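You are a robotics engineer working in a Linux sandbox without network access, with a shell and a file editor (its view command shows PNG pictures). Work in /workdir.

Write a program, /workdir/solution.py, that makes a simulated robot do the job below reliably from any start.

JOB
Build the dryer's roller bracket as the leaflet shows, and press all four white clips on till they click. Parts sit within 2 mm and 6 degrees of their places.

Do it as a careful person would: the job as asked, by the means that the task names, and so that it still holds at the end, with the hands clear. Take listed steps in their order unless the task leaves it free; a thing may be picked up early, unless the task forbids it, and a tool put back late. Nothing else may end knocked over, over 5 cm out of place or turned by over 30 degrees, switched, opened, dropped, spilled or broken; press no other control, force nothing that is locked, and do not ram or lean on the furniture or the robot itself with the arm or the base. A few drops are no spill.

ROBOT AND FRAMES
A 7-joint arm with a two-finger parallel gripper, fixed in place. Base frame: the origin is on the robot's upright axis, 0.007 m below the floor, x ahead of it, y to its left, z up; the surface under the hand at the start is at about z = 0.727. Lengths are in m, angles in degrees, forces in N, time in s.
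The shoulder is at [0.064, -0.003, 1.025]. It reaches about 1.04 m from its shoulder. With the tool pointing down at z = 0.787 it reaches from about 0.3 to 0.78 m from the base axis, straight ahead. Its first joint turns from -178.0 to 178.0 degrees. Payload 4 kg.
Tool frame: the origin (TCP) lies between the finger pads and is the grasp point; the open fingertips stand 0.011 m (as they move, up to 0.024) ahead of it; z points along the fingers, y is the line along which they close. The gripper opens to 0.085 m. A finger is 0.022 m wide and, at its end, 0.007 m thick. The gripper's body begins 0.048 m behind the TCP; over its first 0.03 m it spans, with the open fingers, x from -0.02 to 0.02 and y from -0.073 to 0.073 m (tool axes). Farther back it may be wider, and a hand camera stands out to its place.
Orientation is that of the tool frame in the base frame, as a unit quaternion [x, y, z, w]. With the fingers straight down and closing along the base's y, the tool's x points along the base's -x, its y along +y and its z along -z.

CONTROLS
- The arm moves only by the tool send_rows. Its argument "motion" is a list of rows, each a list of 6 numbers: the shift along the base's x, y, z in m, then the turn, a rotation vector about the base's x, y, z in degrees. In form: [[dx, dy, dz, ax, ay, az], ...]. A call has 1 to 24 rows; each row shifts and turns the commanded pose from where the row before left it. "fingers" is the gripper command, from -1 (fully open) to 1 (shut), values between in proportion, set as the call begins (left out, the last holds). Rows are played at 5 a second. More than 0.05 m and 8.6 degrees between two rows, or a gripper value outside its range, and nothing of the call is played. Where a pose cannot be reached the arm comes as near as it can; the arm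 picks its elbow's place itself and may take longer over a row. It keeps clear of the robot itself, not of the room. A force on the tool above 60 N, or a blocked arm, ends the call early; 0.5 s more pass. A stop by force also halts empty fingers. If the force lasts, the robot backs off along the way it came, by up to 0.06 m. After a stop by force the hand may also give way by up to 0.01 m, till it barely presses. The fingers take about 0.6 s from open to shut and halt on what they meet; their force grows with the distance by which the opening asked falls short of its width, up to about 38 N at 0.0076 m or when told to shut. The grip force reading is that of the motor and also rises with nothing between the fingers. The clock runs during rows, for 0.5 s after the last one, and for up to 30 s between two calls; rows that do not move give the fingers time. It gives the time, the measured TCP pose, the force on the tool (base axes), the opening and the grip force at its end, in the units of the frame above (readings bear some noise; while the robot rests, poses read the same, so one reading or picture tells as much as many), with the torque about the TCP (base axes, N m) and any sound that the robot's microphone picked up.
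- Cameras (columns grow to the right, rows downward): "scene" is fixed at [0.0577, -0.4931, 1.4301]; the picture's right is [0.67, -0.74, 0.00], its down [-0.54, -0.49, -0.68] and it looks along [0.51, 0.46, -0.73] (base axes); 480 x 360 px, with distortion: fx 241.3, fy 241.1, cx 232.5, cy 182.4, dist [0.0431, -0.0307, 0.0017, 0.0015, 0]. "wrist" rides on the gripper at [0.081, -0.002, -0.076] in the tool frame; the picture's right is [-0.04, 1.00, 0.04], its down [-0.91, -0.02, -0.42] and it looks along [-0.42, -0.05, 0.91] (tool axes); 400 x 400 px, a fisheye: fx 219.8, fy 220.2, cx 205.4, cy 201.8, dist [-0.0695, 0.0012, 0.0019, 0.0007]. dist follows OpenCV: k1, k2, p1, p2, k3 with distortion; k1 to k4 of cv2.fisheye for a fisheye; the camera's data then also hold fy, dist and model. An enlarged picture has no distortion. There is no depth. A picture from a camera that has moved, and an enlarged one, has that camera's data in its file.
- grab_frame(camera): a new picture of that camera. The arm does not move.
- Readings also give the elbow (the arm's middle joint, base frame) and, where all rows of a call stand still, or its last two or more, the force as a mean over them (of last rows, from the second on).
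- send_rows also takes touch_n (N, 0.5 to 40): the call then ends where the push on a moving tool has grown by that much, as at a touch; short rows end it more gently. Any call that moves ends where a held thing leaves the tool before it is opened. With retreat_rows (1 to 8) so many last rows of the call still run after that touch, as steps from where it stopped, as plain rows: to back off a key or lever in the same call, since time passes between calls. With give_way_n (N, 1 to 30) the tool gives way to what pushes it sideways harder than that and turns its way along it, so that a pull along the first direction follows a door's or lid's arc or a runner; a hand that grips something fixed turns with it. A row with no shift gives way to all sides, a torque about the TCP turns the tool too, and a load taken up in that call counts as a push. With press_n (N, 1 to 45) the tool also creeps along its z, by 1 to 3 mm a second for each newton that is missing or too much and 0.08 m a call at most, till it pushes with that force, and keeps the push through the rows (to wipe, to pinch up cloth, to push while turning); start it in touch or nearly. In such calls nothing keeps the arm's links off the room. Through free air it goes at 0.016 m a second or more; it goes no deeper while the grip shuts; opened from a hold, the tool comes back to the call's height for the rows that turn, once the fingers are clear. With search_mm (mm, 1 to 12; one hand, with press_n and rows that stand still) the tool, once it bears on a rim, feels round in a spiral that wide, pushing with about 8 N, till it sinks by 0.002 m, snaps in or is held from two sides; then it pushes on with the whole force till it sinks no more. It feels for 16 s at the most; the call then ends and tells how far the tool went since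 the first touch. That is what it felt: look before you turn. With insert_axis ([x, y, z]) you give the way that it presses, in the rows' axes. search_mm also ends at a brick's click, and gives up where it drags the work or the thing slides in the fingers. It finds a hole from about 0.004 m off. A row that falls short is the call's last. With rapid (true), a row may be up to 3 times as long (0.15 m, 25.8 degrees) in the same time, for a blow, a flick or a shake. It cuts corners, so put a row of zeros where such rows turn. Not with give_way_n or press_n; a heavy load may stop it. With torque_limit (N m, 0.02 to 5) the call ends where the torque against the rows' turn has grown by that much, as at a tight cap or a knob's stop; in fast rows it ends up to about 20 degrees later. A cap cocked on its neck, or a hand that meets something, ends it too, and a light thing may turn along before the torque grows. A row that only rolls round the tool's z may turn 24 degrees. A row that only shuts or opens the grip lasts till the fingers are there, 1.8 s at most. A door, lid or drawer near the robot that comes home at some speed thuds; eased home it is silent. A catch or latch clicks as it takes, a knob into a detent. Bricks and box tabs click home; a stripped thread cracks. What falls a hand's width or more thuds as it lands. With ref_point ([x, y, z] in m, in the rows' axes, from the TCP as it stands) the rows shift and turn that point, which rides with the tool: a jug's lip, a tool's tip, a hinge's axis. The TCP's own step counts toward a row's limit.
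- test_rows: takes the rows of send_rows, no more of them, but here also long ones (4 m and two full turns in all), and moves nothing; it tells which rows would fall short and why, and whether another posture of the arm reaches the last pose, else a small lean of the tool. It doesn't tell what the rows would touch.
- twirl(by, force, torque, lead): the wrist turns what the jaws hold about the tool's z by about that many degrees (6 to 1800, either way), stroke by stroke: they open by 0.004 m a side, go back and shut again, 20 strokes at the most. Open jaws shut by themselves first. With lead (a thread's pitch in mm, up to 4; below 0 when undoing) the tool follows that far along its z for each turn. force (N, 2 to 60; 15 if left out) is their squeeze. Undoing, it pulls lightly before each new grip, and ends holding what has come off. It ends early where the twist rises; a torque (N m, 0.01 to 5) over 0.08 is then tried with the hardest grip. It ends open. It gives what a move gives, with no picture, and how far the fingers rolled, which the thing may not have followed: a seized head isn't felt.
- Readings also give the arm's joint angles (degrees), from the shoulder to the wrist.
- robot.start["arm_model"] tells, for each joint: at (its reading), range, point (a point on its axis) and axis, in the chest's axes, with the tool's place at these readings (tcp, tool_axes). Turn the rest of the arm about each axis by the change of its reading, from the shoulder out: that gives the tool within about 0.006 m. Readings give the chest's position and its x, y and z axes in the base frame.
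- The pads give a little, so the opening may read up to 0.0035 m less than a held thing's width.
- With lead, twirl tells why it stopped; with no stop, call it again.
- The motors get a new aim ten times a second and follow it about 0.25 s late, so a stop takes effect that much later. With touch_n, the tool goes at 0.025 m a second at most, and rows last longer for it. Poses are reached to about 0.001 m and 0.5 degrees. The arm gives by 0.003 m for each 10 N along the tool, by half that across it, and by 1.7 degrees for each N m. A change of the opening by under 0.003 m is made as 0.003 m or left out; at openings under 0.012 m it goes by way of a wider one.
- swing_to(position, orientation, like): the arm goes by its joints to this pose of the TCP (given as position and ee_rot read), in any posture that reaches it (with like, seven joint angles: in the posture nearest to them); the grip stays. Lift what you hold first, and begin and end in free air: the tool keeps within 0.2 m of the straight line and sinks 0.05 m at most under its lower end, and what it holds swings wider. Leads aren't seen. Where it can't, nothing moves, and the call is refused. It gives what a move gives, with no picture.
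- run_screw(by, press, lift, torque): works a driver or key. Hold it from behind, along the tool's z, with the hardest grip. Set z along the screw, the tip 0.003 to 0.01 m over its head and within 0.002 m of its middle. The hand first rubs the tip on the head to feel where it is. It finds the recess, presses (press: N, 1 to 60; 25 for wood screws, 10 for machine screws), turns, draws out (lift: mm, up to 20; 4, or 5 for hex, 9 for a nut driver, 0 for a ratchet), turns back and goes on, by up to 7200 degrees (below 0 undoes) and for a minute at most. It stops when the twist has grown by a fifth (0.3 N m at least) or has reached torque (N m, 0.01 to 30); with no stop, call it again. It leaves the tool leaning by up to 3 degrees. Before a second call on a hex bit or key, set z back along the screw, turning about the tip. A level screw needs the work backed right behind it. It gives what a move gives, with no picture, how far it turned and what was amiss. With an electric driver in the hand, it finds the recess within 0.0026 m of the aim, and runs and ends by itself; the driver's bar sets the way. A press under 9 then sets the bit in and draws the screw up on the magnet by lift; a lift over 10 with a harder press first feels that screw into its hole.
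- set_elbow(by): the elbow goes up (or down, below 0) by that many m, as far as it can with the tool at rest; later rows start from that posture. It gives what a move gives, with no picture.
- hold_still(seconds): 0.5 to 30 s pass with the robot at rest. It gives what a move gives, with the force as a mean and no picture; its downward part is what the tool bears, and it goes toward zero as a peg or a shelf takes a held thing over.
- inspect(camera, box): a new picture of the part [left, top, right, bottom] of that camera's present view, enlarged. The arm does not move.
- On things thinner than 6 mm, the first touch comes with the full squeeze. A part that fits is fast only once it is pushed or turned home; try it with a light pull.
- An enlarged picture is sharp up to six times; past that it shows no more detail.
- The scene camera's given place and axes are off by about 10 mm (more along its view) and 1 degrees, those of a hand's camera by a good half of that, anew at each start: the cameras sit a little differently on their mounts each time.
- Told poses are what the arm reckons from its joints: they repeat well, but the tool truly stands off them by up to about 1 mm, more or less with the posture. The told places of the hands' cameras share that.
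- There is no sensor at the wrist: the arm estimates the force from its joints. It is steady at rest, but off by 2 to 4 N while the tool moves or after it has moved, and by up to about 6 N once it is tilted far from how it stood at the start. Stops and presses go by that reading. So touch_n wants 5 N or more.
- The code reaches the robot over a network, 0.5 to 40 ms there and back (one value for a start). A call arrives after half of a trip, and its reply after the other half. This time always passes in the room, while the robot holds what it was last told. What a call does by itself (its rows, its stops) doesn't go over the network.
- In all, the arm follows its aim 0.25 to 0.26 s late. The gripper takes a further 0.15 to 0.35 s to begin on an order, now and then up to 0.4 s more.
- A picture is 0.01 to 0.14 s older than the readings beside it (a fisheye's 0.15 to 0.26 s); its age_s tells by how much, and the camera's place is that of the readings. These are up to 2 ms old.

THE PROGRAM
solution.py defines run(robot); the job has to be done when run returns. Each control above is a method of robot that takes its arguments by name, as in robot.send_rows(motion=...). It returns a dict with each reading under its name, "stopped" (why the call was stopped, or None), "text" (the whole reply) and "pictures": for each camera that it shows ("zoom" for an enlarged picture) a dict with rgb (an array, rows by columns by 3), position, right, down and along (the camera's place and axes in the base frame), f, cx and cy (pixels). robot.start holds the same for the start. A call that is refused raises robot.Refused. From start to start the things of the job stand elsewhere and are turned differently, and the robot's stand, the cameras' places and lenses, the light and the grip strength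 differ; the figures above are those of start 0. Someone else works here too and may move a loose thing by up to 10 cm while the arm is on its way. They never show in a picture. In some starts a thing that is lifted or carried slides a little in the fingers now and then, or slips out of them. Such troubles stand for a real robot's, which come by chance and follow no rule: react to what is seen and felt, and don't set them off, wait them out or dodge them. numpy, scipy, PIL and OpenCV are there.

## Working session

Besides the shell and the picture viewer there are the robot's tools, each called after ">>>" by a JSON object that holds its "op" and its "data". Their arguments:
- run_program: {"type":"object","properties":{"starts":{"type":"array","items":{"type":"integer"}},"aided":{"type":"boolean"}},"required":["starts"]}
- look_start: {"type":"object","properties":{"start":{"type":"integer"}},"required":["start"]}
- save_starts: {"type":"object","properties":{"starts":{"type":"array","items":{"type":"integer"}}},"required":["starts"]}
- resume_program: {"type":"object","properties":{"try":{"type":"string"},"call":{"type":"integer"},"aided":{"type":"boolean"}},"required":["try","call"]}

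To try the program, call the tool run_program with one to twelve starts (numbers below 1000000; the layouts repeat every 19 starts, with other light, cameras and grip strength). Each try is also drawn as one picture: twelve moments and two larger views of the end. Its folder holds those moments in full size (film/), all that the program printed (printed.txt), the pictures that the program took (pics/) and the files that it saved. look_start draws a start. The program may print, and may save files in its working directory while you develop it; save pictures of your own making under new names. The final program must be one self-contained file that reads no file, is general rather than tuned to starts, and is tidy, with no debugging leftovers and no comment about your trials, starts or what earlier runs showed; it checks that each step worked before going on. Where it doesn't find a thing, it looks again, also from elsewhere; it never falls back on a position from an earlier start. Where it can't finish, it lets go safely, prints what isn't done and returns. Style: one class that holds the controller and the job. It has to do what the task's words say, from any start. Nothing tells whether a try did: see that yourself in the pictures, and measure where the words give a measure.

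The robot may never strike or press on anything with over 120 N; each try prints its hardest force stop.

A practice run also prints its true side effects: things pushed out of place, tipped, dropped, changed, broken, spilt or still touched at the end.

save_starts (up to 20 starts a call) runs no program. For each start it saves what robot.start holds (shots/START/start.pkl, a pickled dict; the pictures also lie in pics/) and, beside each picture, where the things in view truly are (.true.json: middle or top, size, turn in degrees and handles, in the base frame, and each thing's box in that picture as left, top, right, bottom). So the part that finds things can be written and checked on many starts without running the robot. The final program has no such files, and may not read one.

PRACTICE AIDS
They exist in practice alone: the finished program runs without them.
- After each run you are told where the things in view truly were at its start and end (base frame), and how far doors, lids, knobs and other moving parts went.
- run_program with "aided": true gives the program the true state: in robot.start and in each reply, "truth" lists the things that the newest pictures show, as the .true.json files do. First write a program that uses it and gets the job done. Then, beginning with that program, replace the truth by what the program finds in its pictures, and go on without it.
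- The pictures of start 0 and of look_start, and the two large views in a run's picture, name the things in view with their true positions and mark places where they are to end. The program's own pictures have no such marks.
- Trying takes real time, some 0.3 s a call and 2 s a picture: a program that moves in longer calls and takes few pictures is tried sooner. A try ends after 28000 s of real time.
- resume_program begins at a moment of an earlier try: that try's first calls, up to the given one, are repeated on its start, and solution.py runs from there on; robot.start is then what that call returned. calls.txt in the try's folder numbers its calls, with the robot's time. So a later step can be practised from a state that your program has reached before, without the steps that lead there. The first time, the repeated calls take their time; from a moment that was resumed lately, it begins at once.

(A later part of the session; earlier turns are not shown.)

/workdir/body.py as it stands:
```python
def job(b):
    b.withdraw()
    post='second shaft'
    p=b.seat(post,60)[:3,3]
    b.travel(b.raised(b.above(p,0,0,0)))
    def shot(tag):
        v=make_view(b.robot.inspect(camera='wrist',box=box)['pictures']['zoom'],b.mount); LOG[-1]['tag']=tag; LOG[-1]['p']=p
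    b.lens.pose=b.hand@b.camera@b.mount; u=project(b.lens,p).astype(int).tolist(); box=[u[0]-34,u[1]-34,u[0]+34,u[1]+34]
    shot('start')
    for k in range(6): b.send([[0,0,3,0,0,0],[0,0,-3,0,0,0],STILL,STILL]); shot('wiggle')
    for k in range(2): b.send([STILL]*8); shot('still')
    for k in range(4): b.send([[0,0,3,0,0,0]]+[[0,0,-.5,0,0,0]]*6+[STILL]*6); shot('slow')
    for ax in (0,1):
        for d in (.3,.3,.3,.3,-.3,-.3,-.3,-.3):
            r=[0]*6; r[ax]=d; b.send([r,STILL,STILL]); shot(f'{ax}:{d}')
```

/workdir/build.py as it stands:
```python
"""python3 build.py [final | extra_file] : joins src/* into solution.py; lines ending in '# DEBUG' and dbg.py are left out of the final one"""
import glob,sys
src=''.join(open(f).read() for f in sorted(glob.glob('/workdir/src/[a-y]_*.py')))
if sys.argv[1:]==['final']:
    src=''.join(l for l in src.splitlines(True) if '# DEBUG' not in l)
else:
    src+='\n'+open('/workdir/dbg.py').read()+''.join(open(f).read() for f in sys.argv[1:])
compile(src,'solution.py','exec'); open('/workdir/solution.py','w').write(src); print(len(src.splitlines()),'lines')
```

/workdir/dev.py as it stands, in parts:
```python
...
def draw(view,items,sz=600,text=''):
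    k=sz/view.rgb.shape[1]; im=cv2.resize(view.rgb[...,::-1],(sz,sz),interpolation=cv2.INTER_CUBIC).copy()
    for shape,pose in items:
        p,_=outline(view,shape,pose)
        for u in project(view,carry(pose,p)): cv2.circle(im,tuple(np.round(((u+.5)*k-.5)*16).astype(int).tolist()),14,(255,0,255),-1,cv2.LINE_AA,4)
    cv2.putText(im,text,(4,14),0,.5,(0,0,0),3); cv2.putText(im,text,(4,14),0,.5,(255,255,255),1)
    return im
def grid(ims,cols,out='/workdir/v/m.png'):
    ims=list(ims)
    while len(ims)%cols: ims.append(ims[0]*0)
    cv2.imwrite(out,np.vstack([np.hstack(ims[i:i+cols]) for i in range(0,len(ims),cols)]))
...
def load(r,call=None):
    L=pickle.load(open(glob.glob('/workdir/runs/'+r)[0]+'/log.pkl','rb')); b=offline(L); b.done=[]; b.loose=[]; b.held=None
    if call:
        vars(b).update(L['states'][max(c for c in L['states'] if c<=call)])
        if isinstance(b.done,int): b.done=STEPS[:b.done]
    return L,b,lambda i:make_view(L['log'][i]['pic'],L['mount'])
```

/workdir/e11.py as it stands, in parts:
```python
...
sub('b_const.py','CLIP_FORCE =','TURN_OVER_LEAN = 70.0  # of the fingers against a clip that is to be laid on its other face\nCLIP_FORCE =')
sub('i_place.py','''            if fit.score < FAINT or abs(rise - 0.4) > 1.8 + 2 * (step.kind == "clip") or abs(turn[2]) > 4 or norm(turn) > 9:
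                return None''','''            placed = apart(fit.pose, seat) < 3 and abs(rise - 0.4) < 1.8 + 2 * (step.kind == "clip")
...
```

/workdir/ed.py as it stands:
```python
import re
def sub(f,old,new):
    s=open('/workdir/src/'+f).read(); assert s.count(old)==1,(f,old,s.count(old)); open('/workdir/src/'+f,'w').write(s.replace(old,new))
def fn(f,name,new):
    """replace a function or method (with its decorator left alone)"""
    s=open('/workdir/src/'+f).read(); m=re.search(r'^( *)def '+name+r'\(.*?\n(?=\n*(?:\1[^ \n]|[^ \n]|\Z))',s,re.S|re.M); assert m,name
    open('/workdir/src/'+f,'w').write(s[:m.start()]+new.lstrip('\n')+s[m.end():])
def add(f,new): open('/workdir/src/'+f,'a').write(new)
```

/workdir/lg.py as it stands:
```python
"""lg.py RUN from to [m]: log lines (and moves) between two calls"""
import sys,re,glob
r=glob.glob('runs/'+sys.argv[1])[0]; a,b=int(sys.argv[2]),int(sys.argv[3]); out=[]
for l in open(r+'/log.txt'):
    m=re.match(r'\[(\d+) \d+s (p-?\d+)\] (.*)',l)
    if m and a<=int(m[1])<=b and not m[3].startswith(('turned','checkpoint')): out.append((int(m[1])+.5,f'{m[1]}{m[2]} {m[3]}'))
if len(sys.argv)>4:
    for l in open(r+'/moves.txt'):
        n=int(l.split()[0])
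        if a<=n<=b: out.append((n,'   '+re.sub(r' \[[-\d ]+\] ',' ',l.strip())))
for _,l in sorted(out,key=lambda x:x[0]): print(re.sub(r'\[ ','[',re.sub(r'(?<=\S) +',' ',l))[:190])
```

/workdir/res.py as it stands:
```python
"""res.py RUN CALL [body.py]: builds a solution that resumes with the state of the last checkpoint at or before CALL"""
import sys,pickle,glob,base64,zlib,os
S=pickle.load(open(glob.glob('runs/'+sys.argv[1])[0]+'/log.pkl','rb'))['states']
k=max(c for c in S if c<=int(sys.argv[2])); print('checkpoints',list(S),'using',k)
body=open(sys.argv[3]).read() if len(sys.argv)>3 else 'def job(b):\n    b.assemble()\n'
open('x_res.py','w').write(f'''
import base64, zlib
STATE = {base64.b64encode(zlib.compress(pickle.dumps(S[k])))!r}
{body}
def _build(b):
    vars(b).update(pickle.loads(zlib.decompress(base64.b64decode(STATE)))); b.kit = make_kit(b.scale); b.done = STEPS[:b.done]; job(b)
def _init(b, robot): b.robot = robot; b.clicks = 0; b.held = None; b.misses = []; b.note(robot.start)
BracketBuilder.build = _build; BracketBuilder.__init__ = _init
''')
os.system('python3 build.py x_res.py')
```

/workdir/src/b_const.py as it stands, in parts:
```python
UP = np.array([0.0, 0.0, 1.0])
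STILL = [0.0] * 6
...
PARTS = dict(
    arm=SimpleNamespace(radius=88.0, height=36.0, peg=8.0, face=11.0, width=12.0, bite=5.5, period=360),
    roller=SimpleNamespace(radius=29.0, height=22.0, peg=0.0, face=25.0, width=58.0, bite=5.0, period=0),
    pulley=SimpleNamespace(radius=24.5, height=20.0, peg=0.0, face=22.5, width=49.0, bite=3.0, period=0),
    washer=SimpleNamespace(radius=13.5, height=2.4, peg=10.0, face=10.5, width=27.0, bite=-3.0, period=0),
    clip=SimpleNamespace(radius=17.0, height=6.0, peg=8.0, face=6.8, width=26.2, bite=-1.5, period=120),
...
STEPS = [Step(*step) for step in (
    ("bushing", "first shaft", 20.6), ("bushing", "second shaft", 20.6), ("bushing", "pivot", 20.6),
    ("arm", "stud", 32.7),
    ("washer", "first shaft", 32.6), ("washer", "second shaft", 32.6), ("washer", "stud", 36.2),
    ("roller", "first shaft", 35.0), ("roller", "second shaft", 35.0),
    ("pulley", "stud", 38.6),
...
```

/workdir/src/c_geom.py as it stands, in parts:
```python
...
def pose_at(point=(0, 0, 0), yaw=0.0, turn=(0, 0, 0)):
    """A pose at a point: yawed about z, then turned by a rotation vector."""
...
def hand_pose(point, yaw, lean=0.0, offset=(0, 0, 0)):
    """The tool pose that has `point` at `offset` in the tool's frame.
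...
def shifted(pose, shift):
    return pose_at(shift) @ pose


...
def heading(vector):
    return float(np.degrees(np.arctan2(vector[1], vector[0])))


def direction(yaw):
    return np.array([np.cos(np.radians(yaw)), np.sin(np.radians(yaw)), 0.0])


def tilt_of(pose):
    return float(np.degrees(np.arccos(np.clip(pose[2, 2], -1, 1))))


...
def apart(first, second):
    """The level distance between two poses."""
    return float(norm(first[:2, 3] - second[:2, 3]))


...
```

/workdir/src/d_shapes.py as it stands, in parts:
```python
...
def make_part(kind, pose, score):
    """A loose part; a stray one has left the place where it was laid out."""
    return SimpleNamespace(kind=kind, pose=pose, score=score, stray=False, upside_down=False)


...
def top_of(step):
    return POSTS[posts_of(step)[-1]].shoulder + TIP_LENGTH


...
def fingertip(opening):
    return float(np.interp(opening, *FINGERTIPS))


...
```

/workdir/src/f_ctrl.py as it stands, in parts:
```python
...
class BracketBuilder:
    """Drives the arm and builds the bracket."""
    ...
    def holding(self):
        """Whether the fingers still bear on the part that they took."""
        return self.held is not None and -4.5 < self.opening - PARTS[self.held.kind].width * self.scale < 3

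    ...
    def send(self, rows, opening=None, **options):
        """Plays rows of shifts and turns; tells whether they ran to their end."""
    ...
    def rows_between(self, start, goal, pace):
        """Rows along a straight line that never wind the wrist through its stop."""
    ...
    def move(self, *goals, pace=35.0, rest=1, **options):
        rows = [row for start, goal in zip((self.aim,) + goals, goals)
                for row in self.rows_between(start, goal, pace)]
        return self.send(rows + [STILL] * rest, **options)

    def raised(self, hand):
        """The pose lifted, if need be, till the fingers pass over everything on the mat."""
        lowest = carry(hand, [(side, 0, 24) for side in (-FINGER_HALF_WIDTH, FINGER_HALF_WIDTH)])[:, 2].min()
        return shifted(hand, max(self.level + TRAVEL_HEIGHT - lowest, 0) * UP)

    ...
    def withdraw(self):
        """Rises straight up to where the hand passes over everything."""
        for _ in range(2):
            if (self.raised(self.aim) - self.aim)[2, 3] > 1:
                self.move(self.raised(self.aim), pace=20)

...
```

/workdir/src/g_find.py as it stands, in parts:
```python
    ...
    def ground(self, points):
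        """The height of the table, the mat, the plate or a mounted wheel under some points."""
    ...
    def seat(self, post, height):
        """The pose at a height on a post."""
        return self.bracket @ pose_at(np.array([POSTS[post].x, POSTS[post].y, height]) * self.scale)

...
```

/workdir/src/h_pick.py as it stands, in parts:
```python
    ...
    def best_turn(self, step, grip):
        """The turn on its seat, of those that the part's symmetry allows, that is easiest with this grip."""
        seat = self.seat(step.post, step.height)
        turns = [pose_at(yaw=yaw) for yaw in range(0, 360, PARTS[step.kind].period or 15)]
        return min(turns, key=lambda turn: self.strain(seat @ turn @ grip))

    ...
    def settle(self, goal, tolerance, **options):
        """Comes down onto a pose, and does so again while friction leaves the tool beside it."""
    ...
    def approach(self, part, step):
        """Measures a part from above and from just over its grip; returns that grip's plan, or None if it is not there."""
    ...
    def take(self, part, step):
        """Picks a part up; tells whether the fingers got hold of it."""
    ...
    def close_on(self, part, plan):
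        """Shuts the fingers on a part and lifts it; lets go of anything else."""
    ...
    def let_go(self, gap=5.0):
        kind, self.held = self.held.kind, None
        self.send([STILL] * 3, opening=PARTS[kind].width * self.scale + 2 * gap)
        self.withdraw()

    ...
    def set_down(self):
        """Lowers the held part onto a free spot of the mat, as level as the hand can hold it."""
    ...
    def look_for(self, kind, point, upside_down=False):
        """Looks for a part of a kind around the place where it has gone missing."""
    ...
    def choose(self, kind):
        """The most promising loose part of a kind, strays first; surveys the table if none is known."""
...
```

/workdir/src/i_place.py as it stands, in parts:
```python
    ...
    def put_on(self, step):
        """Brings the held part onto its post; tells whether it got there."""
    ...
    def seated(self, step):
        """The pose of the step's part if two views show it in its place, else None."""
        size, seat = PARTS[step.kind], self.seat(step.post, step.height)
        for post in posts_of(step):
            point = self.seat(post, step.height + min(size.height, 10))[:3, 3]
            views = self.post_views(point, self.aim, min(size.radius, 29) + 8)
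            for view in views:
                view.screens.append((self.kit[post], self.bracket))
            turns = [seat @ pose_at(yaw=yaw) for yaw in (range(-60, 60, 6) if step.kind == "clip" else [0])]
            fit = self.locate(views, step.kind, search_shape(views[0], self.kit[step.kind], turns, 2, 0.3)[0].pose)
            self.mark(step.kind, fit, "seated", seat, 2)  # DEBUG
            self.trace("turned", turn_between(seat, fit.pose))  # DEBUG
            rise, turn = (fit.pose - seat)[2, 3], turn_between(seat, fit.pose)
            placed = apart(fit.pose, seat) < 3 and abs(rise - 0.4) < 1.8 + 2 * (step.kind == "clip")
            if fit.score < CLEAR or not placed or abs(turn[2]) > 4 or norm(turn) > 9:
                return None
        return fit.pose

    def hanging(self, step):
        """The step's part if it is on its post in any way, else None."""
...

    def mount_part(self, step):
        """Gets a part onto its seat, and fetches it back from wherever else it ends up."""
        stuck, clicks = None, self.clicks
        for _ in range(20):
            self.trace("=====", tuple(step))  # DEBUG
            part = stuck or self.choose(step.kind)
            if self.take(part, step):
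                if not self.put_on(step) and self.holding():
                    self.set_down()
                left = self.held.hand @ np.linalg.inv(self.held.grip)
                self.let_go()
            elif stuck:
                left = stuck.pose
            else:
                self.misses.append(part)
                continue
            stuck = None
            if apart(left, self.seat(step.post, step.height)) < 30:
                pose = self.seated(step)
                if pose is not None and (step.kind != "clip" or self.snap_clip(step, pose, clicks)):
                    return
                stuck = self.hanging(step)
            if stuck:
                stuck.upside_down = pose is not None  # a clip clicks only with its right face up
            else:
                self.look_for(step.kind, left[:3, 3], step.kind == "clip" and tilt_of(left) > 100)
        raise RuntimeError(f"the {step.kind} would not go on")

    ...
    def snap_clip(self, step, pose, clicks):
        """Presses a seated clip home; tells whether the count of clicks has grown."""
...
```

```bash
cd /workdir && cat > e12.py <<'EOF'
from ed import *
fn('i_place.py','mount_part','''
    def mount_part(self, step):
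        """Gets a part onto its seat, and fetches it back from wherever else it ends up."""
        stuck, clicks = None, self.clicks
        for _ in range(20):
            self.trace("=====", tuple(step))  # DEBUG
            part, stuck = stuck or self.choose(step.kind), None
            taken = self.take(part, step)
            if taken:
                if not self.put_on(step) and self.holding():
                    self.set_down()
                part.pose = self.held.hand @ np.linalg.inv(self.held.grip)
                self.let_go()
            else:
                self.misses.append(part)
            if apart(part.pose, self.seat(step.post, step.height)) < 30:
                pose = self.seated(step)
                if pose is not None and (step.kind != "clip" or self.snap_clip(step, pose, clicks)):
                    return
                stuck = self.hanging(step)
            if stuck:
                stuck.upside_down = pose is not None  # a clip clicks only with its right face up
            elif taken:
                self.look_for(step.kind, part.pose[:3, 3], step.kind == "clip" and tilt_of(part.pose) > 100)
        raise RuntimeError(f"the {step.kind} would not go on")
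''')
sub('i_place.py','abs(rise - 0.4) < 1.8 + 2 *','abs(rise - 0.3) < 1.5 + 2.4 *')
EOF
python3 e12.py; cat > x_drop.py <<'EOF'

_put_on = BracketBuilder.put_on
DROPPED = set()
def _dropping(self, step):
    if step in DROPPED or not self.holding(): return _put_on(self, step)
    DROPPED.add(step)
    rng = np.random.default_rng(int(abs(self.hand[0, 3]) * 1000))
    over = self.seat(step.post, top_of(step) + 14) @ self.best_turn(step, self.held.grip) @ self.held.grip
    yaw = heading(over[:3, 0])
    a, b = (shifted(self.raised(over), -45 * direction(yaw) + s * direction(yaw + 90)) for s in (-55, 55))
    leg = rng.choice(4, p=[.15, .35, .25, .25]); ends = [self.aim, self.aim, a, b, over]
    if leg > 1: self.move(*ends[2:leg + 1], rest=3)
    rows = self.rows_between(self.aim, ends[leg + 1], 35); k = int(rng.uniform(0, 1) * len(rows))
    if k: self.send(rows[:k])
    w = PARTS[step.kind].width * self.scale
    self.send((rows[k:k + 4] + [STILL] * 4)[:4], opening=w + 8)
    self.send([STILL] * 2, opening=max(w - 10, 0))
    self.trace('TESTDROP', step.kind, leg, self.hand[:3, 3])
    return False
BracketBuilder.put_on = _dropping
EOF
cat > st.py <<'EOF'
"""st.py GLOB: one short string per step. X drop, f found/F none, e/E examine, h/H hover, c/C closed, S setdown, D drag, U hung, V survey, s/Z seated, p/P post"""
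import re,sys,glob
for r in sorted(glob.glob('runs/'+sys.argv[1])):
    out=[];last=None
    for l in open(r+'/log.txt'):
        m=re.match(r'\[(\d+) \d+s p(-?\d+)\] (.*)',l)
        if not m:
            if 'Error' in l and not l.startswith(' '): out.append(['',l.strip()])
            continue
        t=m[3]; w=t.split(); n=[float(x) for x in re.findall(r'-?\d+\.?\d*',t)]; c=''
        if w[0]=='=====':
            if t!=last: out.append([f"{w[1][2:5]}@{m[1]}",''])
            else: c='|'
            last=t
        elif w[0]=='TESTDROP': c='X'+w[2]
        elif w[0] in('found','examine'): c=w[0][0].upper() if 'NONE' in t else ('(%d)'%n[-1] if w[0]=='examine' and n[-1]>12 else '')
        elif w[0]=='hover': c='H'*(n[0]<.35 or n[-1]>1.5)
        elif w[0]=='closed': c='c' if -4.5<n[0]<3 else 'C'
        elif w[0]=='seated': c='Z'*(n[0]<.53 or abs(n[3]-.3)>1.5+2.4*(w[1]=='clip'))
        elif w[0]=='post': c='P'*(n[0]<.35 or n[-1]>1.2)
        elif w[0]=='HUNG': c='U'*('NONE' not in t)
        else: c=dict(SETDOWN='S',DRAG='D',loose='V').get(w[0],'')
        if out: out[-1][1]+=c
    print('##',r[5:],len(out),'steps;',*[f'{a}:{b}' for a,b in out if not re.fullmatch(r'c(X\dZ?E?(\|c)?)?',b)])
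EOF
python3 build.py x_drop.py
```

```text
1560 lines
```

>>> {"op": "run_program", "data": {"starts": [256,205,216,239,17,18], "aided": true}}

```text
start 256: the program ran to its end; ended at 1372 s after 689 calls; force stops 0; side effects: dr low1 was dropped, not set down; picture: runs/024_start256/film.png
truly, at the start (base frame, m): dryer roller bracket middle [0.472, -0.516, 0.764], turned -123.0 degrees; bronze bushing middle [0.519, -0.152, 0.726], turned -141.0 degrees; red fiber washer middle [0.528, -0.275, 0.742], turned 32.0 degrees; black drum roller middle [0.582, -0.086, 0.731], turned 151.0 degrees; red fiber washer middle [0.572, -0.234, 0.742], turned -115.0 degrees; bronze bushing middle [0.248, -0.362, 0.726], turned 131.0 degrees; red fiber washer middle [0.244, -0.545, 0.742], turned -168.0 degrees; black drum roller middle [0.185, -0.668, 0.742], turned -69.0 degrees; red fiber washer middle [0.199, -0.586, 0.742], turned -133.0 degrees; bronze bushing middle [0.699, -0.136, 0.726], turned 29.0 degrees; idler arm middle [0.403, -0.425, 0.756], turned -137.0 degrees; red fiber washer middle [0.481, -0.32, 0.742], turned 62.0 degrees; yellow idler pulley middle [0.3, -0.478, 0.741], turned -169.0 degrees; white retaining clip middle [0.613, -0.282, 0.742], turned -144.0 degrees; white retaining clip middle [0.247, -0.628, 0.742], turned -118.0 degrees; white retaining clip middle [0.615, -0.188, 0.742], turned -128.0 degrees
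truly, at the end (base frame, m): dryer roller bracket middle [0.472, -0.517, 0.764], turned -123.0 degrees; bronze bushing middle [0.489, -0.47, 0.757], turned -130.0 degrees; black drum roller middle [0.381, -0.547, 0.755], turned 105.0 degrees; red fiber washer middle [0.453, -0.526, 0.767], turned -136.0 degrees; bronze bushing middle [0.41, -0.611, 0.757], turned -66.0 degrees; red fiber washer middle [0.31, -0.568, 0.733], turned 41.0 degrees; black drum roller middle [0.534, -0.421, 0.775], turned 40.0 degrees; idler arm middle [0.461, -0.513, 0.779], turned -123.0 degrees; red fiber washer middle [0.506, -0.388, 0.752], turned 48.0 degrees; yellow idler pulley middle [0.3, -0.478, 0.741], turned -169.0 degrees; white retaining clip middle [0.613, -0.282, 0.742], turned -144.0 degrees; white retaining clip middle [0.247, -0.628, 0.742], turned -118.0 degrees; white retaining clip middle [0.152, -0.626, 0.742], turned -148.0 degrees; small red t-shirt middle [0.094, -0.825, 0.758], its own corners (two of the hem, then the upper outer ends) [[0.038, -0.771, 0.727], [0.084, -0.811, 0.727], [0.058, -0.918, 0.731], [0.094, -0.732, 0.726]], the middle of its top edge [0.142, -0.908, 0.727], 19% lying open
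8 RuntimeError('no loose roller was found')

start 205: the program ran to its end; ended at 800 s after 324 calls; force stops 0; side effects: none; picture: runs/024_start205/film.png
truly, at the start (base frame, m): dryer roller bracket middle [0.66, 0.017, 0.769], turned -78.0 degrees; bronze bushing middle [0.465, 0.323, 0.728], turned 128.0 degrees; red fiber washer middle [0.532, 0.245, 0.745], turned 85.0 degrees; black drum roller middle [0.62, 0.358, 0.745], turned -97.0 degrees; red fiber washer middle [0.537, 0.309, 0.745], turned -76.0 degrees; bronze bushing middle [0.547, -0.092, 0.74], turned -71.0 degrees; red fiber washer middle [0.504, -0.166, 0.745], turned 57.0 degrees; black drum roller middle [0.559, -0.295, 0.745], turned -30.0 degrees; red fiber washer middle [0.501, -0.228, 0.745], turned -83.0 degrees; bronze bushing middle [0.504, 0.452, 0.728], turned -50.0 degrees; idler arm middle [0.537, 0.022, 0.76], turned 95.0 degrees; red fiber washer middle [0.528, 0.177, 0.745], turned 100.0 degrees; yellow idler pulley middle [0.44, -0.082, 0.732], turned -132.0 degrees; white retaining clip middle [0.604, 0.302, 0.745], turned -98.0 degrees; white retaining clip middle [0.568, -0.232, 0.745], turned -94.0 degrees; white retaining clip middle [0.538, 0.375, 0.745], turned -95.0 degrees
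truly, at the end (base frame, m): dryer roller bracket middle [0.66, 0.017, 0.769], turned -78.0 degrees; bronze bushing middle [0.636, 0.134, 0.761], turned -176.0 degrees; black drum roller middle [0.62, 0.358, 0.745], turned -97.0 degrees; bronze bushing middle [0.639, 0.064, 0.761], turned -15.0 degrees; red fiber washer middle [0.504, -0.166, 0.745], turned 57.0 degrees; black drum roller middle [0.559, -0.295, 0.745], turned -30.0 degrees; red fiber washer middle [0.501, -0.228, 0.745], turned -83.0 degrees; bronze bushing middle [0.684, -0.101, 0.761], turned 158.0 degrees; idler arm middle [0.686, 0.001, 0.777], turned -78.0 degrees; yellow idler pulley middle [0.44, -0.082, 0.732], turned -132.0 degrees; white retaining clip middle [0.568, -0.232, 0.745], turned -94.0 degrees; white retaining clip middle [0.493, -0.295, 0.745], turned -105.0 degrees; small red t-shirt middle [0.605, -0.461, 0.76], its own corners (two of the hem, then the upper outer ends) [[0.527, -0.461, 0.729], [0.588, -0.458, 0.729], [0.643, -0.554, 0.733], [0.542, -0.394, 0.728]], the middle of its top edge [0.697, -0.488, 0.729], 19% lying open
3 RuntimeError('no loose arm was found')

start 216: the program ran to its end; ended at 504 s after 245 calls; force stops 0; side effects: none; picture: runs/024_start216/film.png
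truly, at the start (base frame, m): dryer roller bracket middle [0.756, 0.134, 0.771], turned -74.0 degrees; bronze bushing middle [0.503, 0.36, 0.732], turned 156.0 degrees; red fiber washer middle [0.607, 0.326, 0.749], turned 77.0 degrees; black drum roller middle [0.686, 0.447, 0.748], turned 174.0 degrees; red fiber washer middle [0.605, 0.389, 0.749], turned 107.0 degrees; bronze bushing middle [0.694, -0.035, 0.744], turned -160.0 degrees; red fiber washer middle [0.624, -0.072, 0.749], turned -85.0 degrees; black drum roller middle [0.708, -0.245, 0.748], turned -93.0 degrees; red fiber washer middle [0.625, -0.133, 0.749], turned -86.0 degrees; bronze bushing middle [0.655, 0.545, 0.732], turned 96.0 degrees; idler arm middle [0.626, 0.128, 0.763], turned 110.0 degrees; red fiber washer middle [0.61, 0.259, 0.749], turned 75.0 degrees; yellow idler pulley middle [0.751, -0.123, 0.747], turned -159.0 degrees; white retaining clip middle [0.67, 0.387, 0.748], turned -88.0 degrees; white retaining clip middle [0.692, -0.128, 0.748], turned -86.0 degrees; white retaining clip middle [0.598, 0.451, 0.748], turned -73.0 degrees
truly, at the end (base frame, m): dryer roller bracket middle [0.756, 0.134, 0.771], turned -74.0 degrees; bronze bushing middle [0.788, 0.023, 0.763], turned 42.0 degrees; red fiber washer middle [0.607, 0.326, 0.749], turned 77.0 degrees; black drum roller middle [0.686, 0.447, 0.748], turned 174.0 degrees; red fiber washer middle [0.605, 0.389, 0.749], turned 107.0 degrees; bronze bushing middle [0.731, 0.178, 0.763], turned -152.0 degrees; red fiber washer middle [0.624, -0.072, 0.749], turned -85.0 degrees; black drum roller middle [0.708, -0.245, 0.748], turned -93.0 degrees; red fiber washer middle [0.625, -0.133, 0.749], turned -86.0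 degrees; bronze bushing middle [0.724, 0.245, 0.763], turned 61.0 degrees; idler arm middle [0.687, 0.158, 0.754], turned -73.0 degrees; red fiber washer middle [0.61, 0.259, 0.749], turned 75.0 degrees; yellow idler pulley middle [0.751, -0.123, 0.747], turned -159.0 degrees; white retaining clip middle [0.67, 0.387, 0.748], turned -88.0 degrees; white retaining clip middle [0.692, -0.128, 0.748], turned -86.0 degrees; white retaining clip middle [0.598, 0.451, 0.748], turned -73.0 degrees
3 RuntimeError('no loose arm was found')

start 239: the program ran to its end; ended at 544 s after 242 calls; force stops 0; side effects: none; picture: runs/024_start239/film.png
truly, at the start (base frame, m): dryer roller bracket middle [0.699, 0.091, 0.767], turned 111.0 degrees; bronze bushing middle [0.571, 0.341, 0.739], turned -140.0 degrees; red fiber washer middle [0.517, 0.32, 0.744], turned 98.0 degrees; black drum roller middle [0.519, 0.531, 0.738], turned 66.0 degrees; red fiber washer middle [0.511, 0.383, 0.744], turned 110.0 degrees; bronze bushing middle [0.409, 0.125, 0.728], turned -56.0 degrees; red fiber washer middle [0.563, -0.086, 0.744], turned 96.0 degrees; black drum roller middle [0.506, -0.199, 0.732], turned -113.0 degrees; red fiber washer middle [0.57, -0.148, 0.744], turned 95.0 degrees; bronze bushing middle [0.555, 0.282, 0.739], turned -122.0 degrees; idler arm middle [0.564, 0.121, 0.759], turned -84.0 degrees; red fiber washer middle [0.526, 0.251, 0.744], turned -74.0 degrees; yellow idler pulley middle [0.469, 0.041, 0.731], turned 88.0 degrees; white retaining clip middle [0.577, 0.385, 0.744], turned -92.0 degrees; white retaining clip middle [0.636, -0.138, 0.744], turned -83.0 degrees; white retaining clip middle [0.501, 0.445, 0.744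], turned -73.0 degrees
truly, at the end (base frame, m): dryer roller bracket middle [0.699, 0.091, 0.767], turned 111.0 degrees; bronze bushing middle [0.663, 0.087, 0.764], turned -69.0 degrees; red fiber washer middle [0.517, 0.32, 0.744], turned 98.0 degrees; black drum roller middle [0.519, 0.531, 0.738], turned 66.0 degrees; red fiber washer middle [0.511, 0.383, 0.744], turned 110.0 degrees; bronze bushing middle [0.741, -0.02, 0.76], turned -144.0 degrees; red fiber washer middle [0.563, -0.086, 0.744], turned 96.0 degrees; black drum roller middle [0.506, -0.199, 0.732], turned -113.0 degrees; red fiber washer middle [0.57, -0.148, 0.744], turned 95.0 degrees; bronze bushing middle [0.656, 0.201, 0.76], turned -123.0 degrees; idler arm middle [0.564, 0.121, 0.759], turned -84.0 degrees; red fiber washer middle [0.526, 0.251, 0.744], turned -74.0 degrees; yellow idler pulley middle [0.469, 0.041, 0.731], turned 88.0 degrees; white retaining clip middle [0.577, 0.385, 0.744], turned -92.0 degrees; white retaining clip middle [0.636, -0.138, 0.744], turned -83.0 degrees; white retaining clip middle [0.501, 0.445, 0.744], turned -73.0 degrees
2 RuntimeError('no loose bushing was found')

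start 17: the program ran to its end; ended at 1125 s after 628 calls; force stops 2, the hardest at 60 N; side effects: none; picture: runs/024_start17/film.png
truly, at the start (base frame, m): dryer roller bracket middle [0.717, 0.06, 0.766], turned 89.0 degrees; bronze bushing middle [0.578, 0.34, 0.739], turned 32.0 degrees; red fiber washer middle [0.604, 0.314, 0.744], turned -80.0 degrees; black drum roller middle [0.687, 0.528, 0.732], turned 106.0 degrees; red fiber washer middle [0.61, 0.374, 0.744], turned 85.0 degrees; bronze bushing middle [0.57, 0.085, 0.739], turned -177.0 degrees; red fiber washer middle [0.571, -0.082, 0.744], turned -88.0 degrees; black drum roller middle [0.635, -0.231, 0.743], turned 31.0 degrees; red fiber washer middle [0.564, -0.141, 0.744], turned -93.0 degrees; bronze bushing middle [0.463, 0.434, 0.727], turned -123.0 degrees; idler arm middle [0.602, 0.126, 0.758], turned -86.0 degrees; red fiber washer middle [0.597, 0.247, 0.744], turned -123.0 degrees; yellow idler pulley middle [0.499, 0.245, 0.731], turned 62.0 degrees; white retaining clip middle [0.673, 0.367, 0.743], turned -80.0 degrees; white retaining clip middle [0.631, -0.145, 0.743], turned -93.0 degrees; white retaining clip middle [0.611, 0.438, 0.743], turned -97.0 degrees
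truly, at the end (base frame, m): dryer roller bracket middle [0.707, 0.057, 0.766], turned 86.0 degrees; bronze bushing middle [0.716, 0.172, 0.759], turned 77.0 degrees; red fiber washer middle [0.604, 0.314, 0.744], turned -80.0 degrees; black drum roller middle [0.687, 0.528, 0.732], turned 106.0 degrees; red fiber washer middle [0.716, 0.172, 0.765], turned 65.0 degrees; bronze bushing middle [0.715, 0.007, 0.759], turned 167.0 degrees; red fiber washer middle [0.671, -0.073, 0.754], turned -74.0 degrees; black drum roller middle [0.635, -0.231, 0.743], turned 31.0 degrees; red fiber washer middle [0.782, -0.028, 0.734], turned 67.0 degrees; idler arm middle [0.651, -0.127, 0.755], turned 160.0 degrees; red fiber washer middle [0.699, -0.057, 0.765], turned -94.0 degrees; yellow idler pulley middle [0.499, 0.245, 0.731], turned 62.0 degrees; white retaining clip middle [0.673, 0.367, 0.743], turned -80.0 degrees; white retaining clip middle [0.632, -0.141, 0.744], turned -87.0 degrees; white retaining clip middle [0.611, 0.438, 0.743], turned -97.0 degrees; white retaining clip middle [0.557, -0.204, 0.743], turned -89.0 degrees
6 RuntimeError('the washer would not go on')

start 18: the program ran to its end; ended at 641 s after 284 calls; force stops 0; side effects: none; picture: runs/024_start18/film.png
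truly, at the start (base frame, m): dryer roller bracket middle [0.71, 0.033, 0.764], turned -93.0 degrees; bronze bushing middle [0.515, 0.222, 0.736], turned 36.0 degrees; red fiber washer middle [0.545, 0.262, 0.741], turned 61.0 degrees; black drum roller middle [0.573, 0.479, 0.729], turned 114.0 degrees; red fiber washer middle [0.544, 0.323, 0.741], turned 90.0 degrees; bronze bushing middle [0.452, 0.09, 0.724], turned 153.0 degrees; red fiber washer middle [0.54, -0.144, 0.741], turned 103.0 degrees; black drum roller middle [0.466, -0.214, 0.729], turned 33.0 degrees; red fiber washer middle [0.541, -0.205, 0.741], turned -87.0 degrees; bronze bushing middle [0.421, 0.197, 0.724], turned -76.0 degrees; idler arm middle [0.563, 0.073, 0.755], turned 86.0 degrees; red fiber washer middle [0.544, 0.194, 0.741], turned -73.0 degrees; yellow idler pulley middle [0.536, -0.067, 0.74], turned 153.0 degrees; white retaining clip middle [0.61, 0.323, 0.74], turned -68.0 degrees; white retaining clip middle [0.606, -0.204, 0.74], turned -93.0 degrees; white retaining clip middle [0.542, 0.389, 0.74], turned -108.0 degrees
truly, at the end (base frame, m): dryer roller bracket middle [0.71, 0.033, 0.764], turned -93.0 degrees; bronze bushing middle [0.716, 0.15, 0.756], turned 49.0 degrees; red fiber washer middle [0.545, 0.262, 0.741], turned 61.0 degrees; black drum roller middle [0.573, 0.479, 0.729], turned 114.0 degrees; red fiber washer middle [0.544, 0.323, 0.741], turned 90.0 degrees; bronze bushing middle [0.703, -0.084, 0.756], turned 140.0 degrees; red fiber washer middle [0.541, -0.144, 0.741], turned 103.0 degrees; black drum roller middle [0.466, -0.214, 0.729], turned 33.0 degrees; red fiber washer middle [0.541, -0.205, 0.741], turned -87.0 degrees; bronze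 bushing middle [0.702, 0.084, 0.756], turned -84.0 degrees; idler arm middle [0.667, 0.079, 0.756], turned -90.0 degrees; red fiber washer middle [0.544, 0.194, 0.741], turned -73.0 degrees; yellow idler pulley middle [0.536, -0.067, 0.74], turned 153.0 degrees; white retaining clip middle [0.61, 0.323, 0.74], turned -68.0 degrees; white retaining clip middle [0.606, -0.204, 0.74], turned -93.0 degrees; white retaining clip middle [0.542, 0.389, 0.74], turned -108.0 degrees
3 RuntimeError('no loose arm was found')
```

```bash
cd /workdir && python3 st.py '024_*'; for s in 205 216 18 17; do echo "-- $s"; grep -A9 "TESTDROP arm" runs/024_start$s/log.txt | grep -v "=====\|mat \|turned\|candid" | sed 's/  */ /g' | cut -c1-100; done; grep -A2 "TESTDROP" runs/024_start239/log.txt | tail -3;  grep -A2 "TESTDROP" runs/024_start256/log.txt | tail -3
```

```text
## 024_start17 8 steps; was@236:cX3ZE|cS|C|D|D|C|C|E|(42)|(42)|(42)|(42)|c was@428:cX1|C|C|C|C|D|C||D|C|C|D|c|C|D|C|D|C|D|D :RuntimeError: the washer would not go on
## 024_start18 5 steps; bus@45:cX1|E|c bus@128:E|V(89)|(89)cX2|c arm@203:cX3Z(119)UF|VV :RuntimeError: no loose arm was found
## 024_start205 5 steps; bus@45:cX1|(89)|(90)|(87)D|H|c bus@124:cX1|(86)cS|c bus@185:E|cX1|c arm@227:cX3ZE|(93)H|(93)H|VV :RuntimeError: no loose arm was found
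## 024_start216 5 steps; bus@128:E|cX1|c arm@170:cX3F|VV :RuntimeError: no loose arm was found
## 024_start239 4 steps; bus@137:cX1|(86)|(87)D|(87)D|(92)H|E|VV :RuntimeError: no loose bushing was found
## 024_start256 10 steps; bus@48:cX0F|c bus@87:cX1|(87)cS|c|c bus@161:VcX2|c arm@221:cX3ZEF|V(46)cS|c was@316:cX2|C|C|C|c was@391:cX1|C|C|C|C|C|c was@476:cX3ZU|HZU|EZE|Vc rol@611:cX2F|VV :RuntimeError: no loose roller was found
-- 205
[240 523s p65] TESTDROP arm 3 [652.7 -5.2 823.8]
[249 535s p67] seated arm 0.1 [-3.08 1.4 1.48] miss 0.16
[251 542s p68] examine arm NONE
[251 542s p68] HUNG arm NONE
[253 573s p69] found arm 0.76 [698.08 -13.15 761.06] tilt 26.16
[255 578s p70] examine arm 0.73 [712.52 -9.55 768.23] tilt 93.97
[258 602s p71] hover arm 0.22 [-0.1 0.37 -1.7 ] miss 0.14
-- 216
[184 345s p53] TESTDROP arm 3 [699.6 155.5 823.2]
[189 355s p54] found arm NONE
[209 393s p64] bracket [756.43 133.46 737.77] -73.86 [0.37 0.6 0.28 0.55 0.38 0.59]
[209 393s p64] loose w94 p94 w91 w90 r90 r89 w89 w80 b76 c74 c70 c70 c69 b52
[244 474s p80] bracket [756.46 133.43 737.75] -73.77 [0.38 0.59 0.29 0.55 0.38 0.59]
[244 474s p80] loose w94 p94 w93 w92 r89 r88 w87 w80 b74 c73 c70 c68 c67
-- 18
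[216 446s p65] TESTDROP arm 3 [696.4 14.9 817.2]
[222 453s p67] seated arm 0.14 [-3.01 -0.88 18.13] miss 0.04
[224 457s p68] examine arm 0.54 [698.46 17.99 782.62] tilt 119.35
[224 457s p68] HUNG arm 0.54 [ 1.08 2.7 21.13] [ -6.1 -119.2 1.7]
[226 489s p69] found arm NONE
[249 531s p79] bracket [709.98 33.89 729.72] -92.88 [0.45 0.66 0.39 0.62 0.39 0.65]
-- 17
[198 364s p58] TESTDROP arm 1 [624.1 90.2 845.6]
[201 369s p59] found arm 0.61 [619.42 94.79 743.01] tilt 2.95
[203 384s p60] examine arm 0.6 [619.1 95.06 744.64] tilt 1.89
[205 404s p61] hover arm 0.41 [-0.37 2.31 5.53] miss 0.21
[205 404s p61] plan 3.41 0.0 gap 8 lean 0.0 slack 186.27
[208 411s p61] closed -0.1 39.6 [0. 0.01 0.43] [0.8, 1.0, 0.6]
[214 421s p63] post stop pin 0.77 [ 0.02 0.16 -0.17] miss 0.26
[218 426s p65] post pivot 0.86 [0.14 0.01 0.16] miss 0.13
[149 284s p45] TESTDROP bushing 1 [688.8 -10.9 845.2]
[152 289s p46] found bushing 0.81 [670.79  95.61 763.3 ] tilt 91.43
[152 289s p46] candidates 0.81 0.49
[625 1214s p181] TESTDROP roller 2 [ 438.6 -546.8  843.8]
[628 1218s p182] found roller NONE
[628 1218s p182] candidates
```

```bash
cd /workdir && cat > sh2.py <<'EOF'
"""sh2.py cols size RUN:idx,idx ... : logged pictures with their fits"""
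from dev import *
ims=[]
for a in sys.argv[3:]:
    r,ix=a.split(':'); L,b,V=load(r); d=L['log']
    for i in eval('['+ix+']'): ims.append(draw(V(i),[(b.kit[k],p) for k,p,_ in d[i]['fits']],int(sys.argv[2]),f"{r[-3:]}:{i} "+(d[i]['fits'][0][2] if d[i]['fits'] else d[i]['tag'])))
grid(ims,int(sys.argv[1]))
EOF
python3 sh2.py 5 300 024_start205:69,70,71 024_start216:54 024_start18:68,69 024_start17:59,60,61,68 024_start239:46,47,-28 024_start256:182,72
```

```text
(no output)
```

View /workdir/v/m.png

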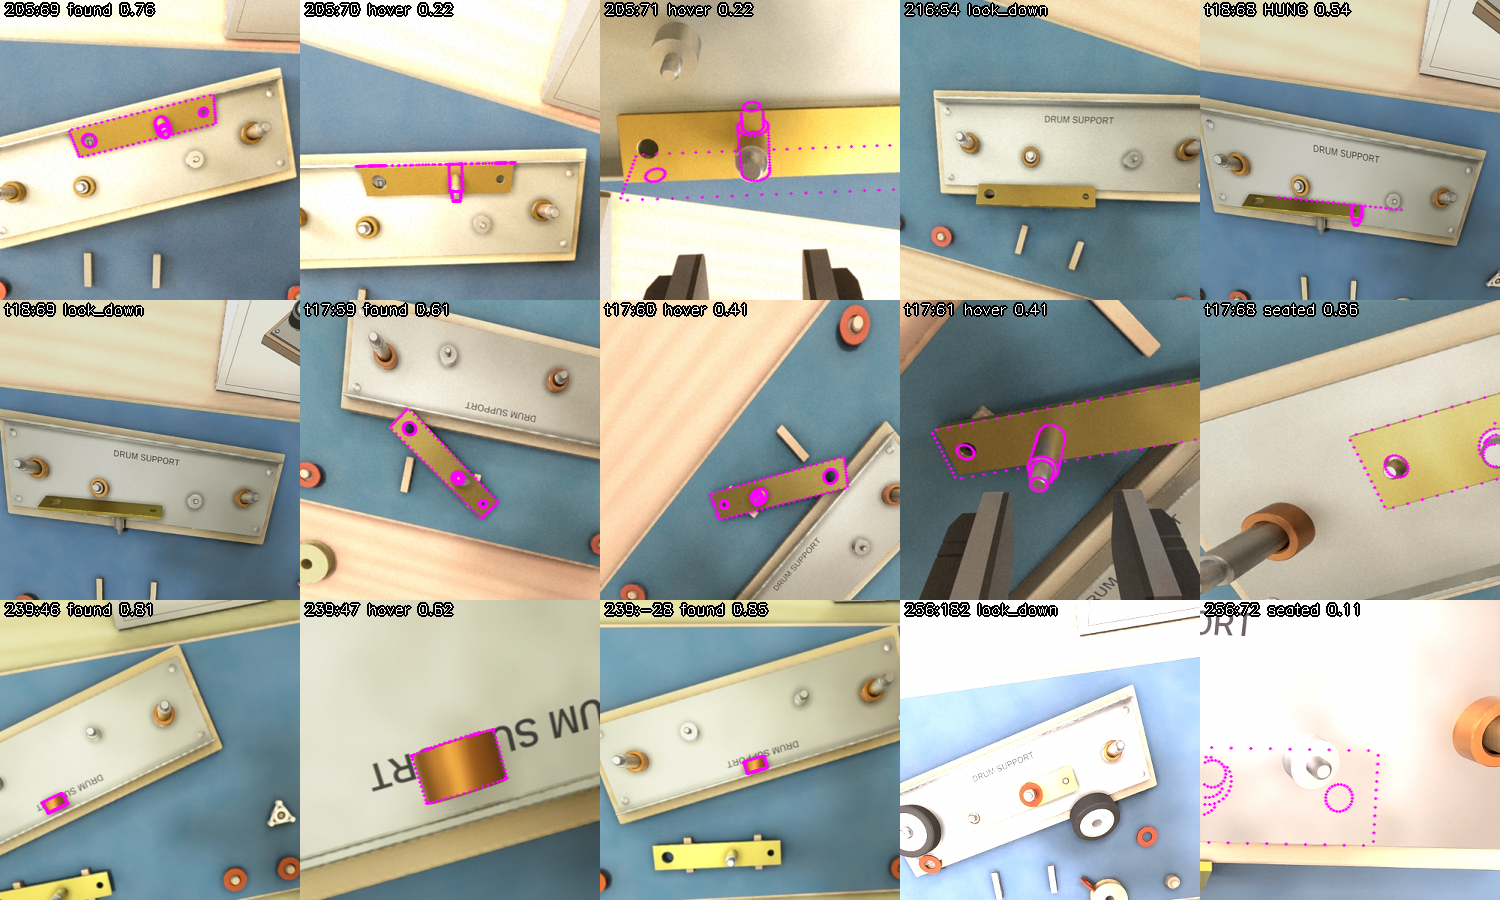

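```bash
cd /workdir && python3 lg.py 024_start256 330 372 m | grep -v "travel\|=====\|let_go\|withdraw" | sed 's/<[a-z_<]*//; s/{[^}]*}//' | cut -c1-110 | head -24; python3 lg.py 024_start17 250 330 | grep "examine\|hover\|closed\|DRAG\|SETD\|plan" | cut -c1-90 | head -24; python3 - <<'EOF'
import sys; sys.path.insert(0,'/workdir')
from dev import *
for r in ('024_start256','024_start17'):
    L,b,V=load(r); print(b.level,b.scale)
EOF
```

```text
   330 _dropping 1 [20.53 18.3 -0. ] [483.4 -405.6 844.4] F [1.2, 0.2, -0.4] op 24.8 35.8 [-47 48 -6 71 5 61 -
   331 _dropping 4 [61.59 54.89 -0. ]  [545.6 -349.7 844. ] F [1.4, 0.2, 0.5] op 33.7 0.0 [-39 50 -7 68 6 63 -
   332 _dropping 2 [0. 0. 0.]  [545.5 -349.8 844. ] F [1.5, 0.2, 0.4] op 14.9 0.1 [-39 50 -7 68 6 63 -16]
332p101 TESTDROP washer 2 [545.5 -349.8 844. ]
335p102 found washer 0.91 [509.3 -382.83 749.61] tilt 0.72
335p102 candidates 0.91
337p103 examine washer 0.99 [509.14 -382.78 750.9 ] tilt 0.91
339p104 hover washer 0.94 [0.03 0.12 0.49] miss 0.24
339p104 plan 0.14 0.0 gap 8 lean 0.0 slack 142.05
   340 take 2 [-0.11 0.26 -15.57] [508.8 -382.1 783. ] F [1.0, -1.1, 0.4] op 41.3 0.0 [-43 53 -5 73 5 54 -8]
   341 settle 3 [0. 0. -8.4]  [508.8 -382.1 774.7] F [1.7, 1.3, 1.4] op 41.3 0.0 [-43 54 -5 73 5 53 -8]
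   342 close_on 4 [0. 0. 0.]  [510.1 -382.6 777.9] F [1.0, 1.5, 3.9] op 15.2 0.3 [-43 54 -5 73 5 54 -8]
342p104 closed -9.95 0.3 [0.37 -0.37 3.39] [1.0, 1.5, 3.9]
346p105 examine washer 1.0 [508.85 -383.42 750.62] tilt 1.06
348p106 hover washer 0.93 [0.04 -0.07 1.05] miss 0.16
348p106 plan 0.14 0.0 gap 8 lean 0.0 slack 141.83
   349 take 2 [-0.2 0.26 -14.99] [509.3 -382.7 782.9] F [2.0, -1.2, -0.1] op 41.3 0.1 [-43 53 -4 73 4 54 -7]
   350 settle 3 [0. 0. -8.4]  [509.3 -382.8 774.5] F [2.0, 0.8, 1.2] op 41.3 0.0 [-43 54 -4 73 4 53 -7]
   351 settle 4 [-0.14 -0.21 0.09] [508.6 -383.4 774.8] F [0.2, -0.2, 0.4] op 41.3 0.1 [-43 54 -4 73 4 53 -7]
   352 close_on 4 [0. 0. 0.]  [510. -383.4 777.8] F [2.0, 0.1, 4.9] op 15.2 0.0 [-43 54 -4 73 4 53 -8]
352p106 closed -9.95 0.0 [0.53 -0.54 3. ] [2.0, 0.1, 4.9]
356p107 examine washer 0.76 [505.8 -386.95 748.59] tilt 0.08
358p108 hover washer 0.89 [0.17 -0.34 3.52] miss 0.48
358p108 plan 21.86 5.15 gap 5 lean 15.0 slack 272.31
257p76 examine washer NONE
261p78 examine washer 0.88 [728.49 -13.67 753.33] tilt 0.14
264p79 hover washer 0.88 [-0.03 -0.06 0.85] miss 0.16
264p79 plan 39.06 37.43 gap 8 lean 0.0 slack 63.72
268p79 closed 0.57 39.3 [0. -0.47 0.12] [-0.6, 2.3, 2.0]
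276p82 SETDOWN [719.04 -164.51 758.5 ] 0.11 -58.9
284p84 examine washer 1.0 [727.71 -13.78 754.1 ] tilt 0.15
287p85 hover washer 0.98 [-0. -0.06 0.23] miss 0.12
287p85 plan 38.52 36.9 gap 8 lean 0.0 slack 64.55
290p85 closed -9.93 0.1 [-0.02 -0.23 3.14] [1.6, 1.7, 3.7]
294p86 examine washer 1.0 [729.03 -13.55 753.73] tilt 0.27
296p87 hover washer 0.97 [-0. 0.03 -0.25] miss 0.06
296p87 DRAG washer [729.06 -13.55 755.37] [0.26 -0.97 0. ]
304p89 examine washer 1.0 [729.51 -14.49 753.88] tilt 0.22
307p90 hover washer 0.98 [-0. -0.01 0.27] miss 0.04
307p90 DRAG washer [729.5 -14.49 756.03] [0.97 -0.26 0. ]
315p92 examine washer 1.0 [751.22 -20.49 754.37] tilt 0.3
317p93 hover washer 0.96 [0. -0.09 -0.37] miss 0.18
317p93 plan 1.6 0.0 gap 8 lean 0.0 slack 41.07
320p93 closed -9.93 0.1 [-0.02 -0.6 3.84] [1.1, -1.2, 3.6]
324p94 examine washer 0.99 [751.78 -20.35 753.61] tilt 0.44
326p95 hover washer 0.96 [-0. -0.01 0.2 ] miss 0.00
326p95 plan 1.6 0.0 gap 8 lean 0.0 slack 40.38
329p95 closed -9.93 0.0 [-0. -0.95 1.87] [0.7, 2.0, -1.4]
732.1350795743361 0.9313786667064878
733.8047523691775 0.9420241451468312
```

```bash
cd /workdir && cat > j.py <<'EOF'
def job(b):
    step = STEPS[len(b.done)]; b.aim = b.hand
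    part = make_part('washer', pose_at((509, -383, 751)), .9); b.loose = [part]; w = 27 * b.scale
    for place in (0, 1):
      for style in ('plain', 'near', 'press'):
        out = []
        for dz in ((-1.5, 0, .4, .8, 1.2) if style != 'press' else (3, 8)):
            plan = b.approach(part, step)
            if plan is None: b.loose = []; b.look_for('washer', part.pose[:3, 3]); part = min(b.loose, key=lambda p: apart(p.pose, part.pose)); plan = b.approach(part, step)
            z = float(b.ground(part.pose[:3, 3]))
            goal = hand_pose((*part.pose[:2, 3], z + (dz if style != 'press' else 0)), heading((part.pose @ plan.grip)[:3, 0]), 0, (0, 0, fingertip(w)))
            b.move(shifted(goal, 8 * UP), opening=w + (5 if style != 'plain' else 16), rest=3); b.settle(goal, .8)
            z0 = b.hand[2, 3]
            if style == 'press': b.send([STILL] * 5, press_n=dz); z0 = b.hand[2, 3]; b.send([STILL] * 5, opening=w - 10, press_n=dz); b.aim = b.hand
            else: b.send([STILL] * 4, opening=w - 10)
            o1, z1 = b.opening - w, b.hand[2, 3]
            b.move(shifted(goal, 10 * UP), pace=5, rest=4); o2 = b.opening - w
            b.move(shifted(goal, 1.5 * UP), pace=5); b.send([STILL] * 3, opening=w + 10); b.withdraw()
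            out.append('%s:%.1f/%.1f %s' % (dz, z0 - z - fingertip(w), z1 - z - fingertip(w), 'OK' if o2 > -4 else 'slip' if o1 > -4 else 'miss'))
        print(style, *out, sep=' | ')
      if place == 0:
        for _ in range(4):
            plan = b.approach(part, step); goal = hand_pose((*part.pose[:2, 3], z + .4), heading((part.pose @ plan.grip)[:3, 0]), 0, (0, 0, fingertip(w)))
            b.move(shifted(goal, 8 * UP), opening=w + 5, rest=3); b.settle(goal, .8)
            if b.close_on(part, plan): break
        b.set_down(); part.pose = pose_at((b.hand @ np.linalg.inv(b.held.grip))[:3, 3]); b.let_go(); b.loose = [part]
EOF
python3 res.py 024_start256 335 j.py >/dev/null
```

```text
(no output)
```

>>> {"op": "resume_program", "data": {"try": "024_start256", "call": 335, "aided": true}}

```text
start 256: the program ran to its end; ended at 865 s after 62 calls; force stops 0; side effects: dr low2 was dropped, not set down; picture: runs/025_start256/film.png
truly, at the start (base frame, m): dryer roller bracket middle [0.472, -0.516, 0.764], turned -123.0 degrees; bronze bushing middle [0.519, -0.152, 0.726], turned -141.0 degrees; red fiber washer middle [0.528, -0.275, 0.742], turned 32.0 degrees; black drum roller middle [0.582, -0.086, 0.731], turned 151.0 degrees; red fiber washer middle [0.572, -0.234, 0.742], turned -115.0 degrees; bronze bushing middle [0.248, -0.362, 0.726], turned 131.0 degrees; red fiber washer middle [0.244, -0.545, 0.742], turned -168.0 degrees; black drum roller middle [0.185, -0.668, 0.742], turned -69.0 degrees; red fiber washer middle [0.199, -0.586, 0.742], turned -133.0 degrees; bronze bushing middle [0.699, -0.136, 0.726], turned 29.0 degrees; idler arm middle [0.403, -0.425, 0.756], turned -137.0 degrees; red fiber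 washer middle [0.481, -0.32, 0.742], turned 62.0 degrees; yellow idler pulley middle [0.3, -0.478, 0.741], turned -169.0 degrees; white retaining clip middle [0.613, -0.282, 0.742], turned -144.0 degrees; white retaining clip middle [0.247, -0.628, 0.742], turned -118.0 degrees; white retaining clip middle [0.615, -0.188, 0.742], turned -128.0 degrees
truly, at the end (base frame, m): dryer roller bracket middle [0.472, -0.517, 0.764], turned -123.0 degrees; red fiber washer middle [0.528, -0.275, 0.742], turned 32.0 degrees; black drum roller middle [0.582, -0.086, 0.731], turned 151.0 degrees; red fiber washer middle [0.572, -0.234, 0.742], turned -115.0 degrees; bronze bushing middle [0.41, -0.611, 0.757], turned -66.0 degrees; red fiber washer middle [0.244, -0.545, 0.742], turned -168.0 degrees; black drum roller middle [0.185, -0.668, 0.742], turned -69.0 degrees; red fiber washer middle [0.2, -0.586, 0.742], turned -133.0 degrees; bronze bushing middle [0.534, -0.422, 0.757], turned -4.0 degrees; idler arm middle [0.461, -0.513, 0.779], turned -123.0 degrees; red fiber washer middle [0.501, -0.369, 0.743], turned 55.0 degrees; yellow idler pulley middle [0.3, -0.478, 0.741], turned -169.0 degrees; white retaining clip middle [0.614, -0.282, 0.742], turned -144.0 degrees; white retaining clip middle [0.247, -0.628, 0.742], turned -118.0 degrees; white retaining clip middle [0.615, -0.188, 0.742], turned -128.0 degrees; white retaining clip middle [0.152, -0.626, 0.742], turned -148.0 degrees
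4 AttributeError("'NoneType' object has no attribute 'grip'")
```

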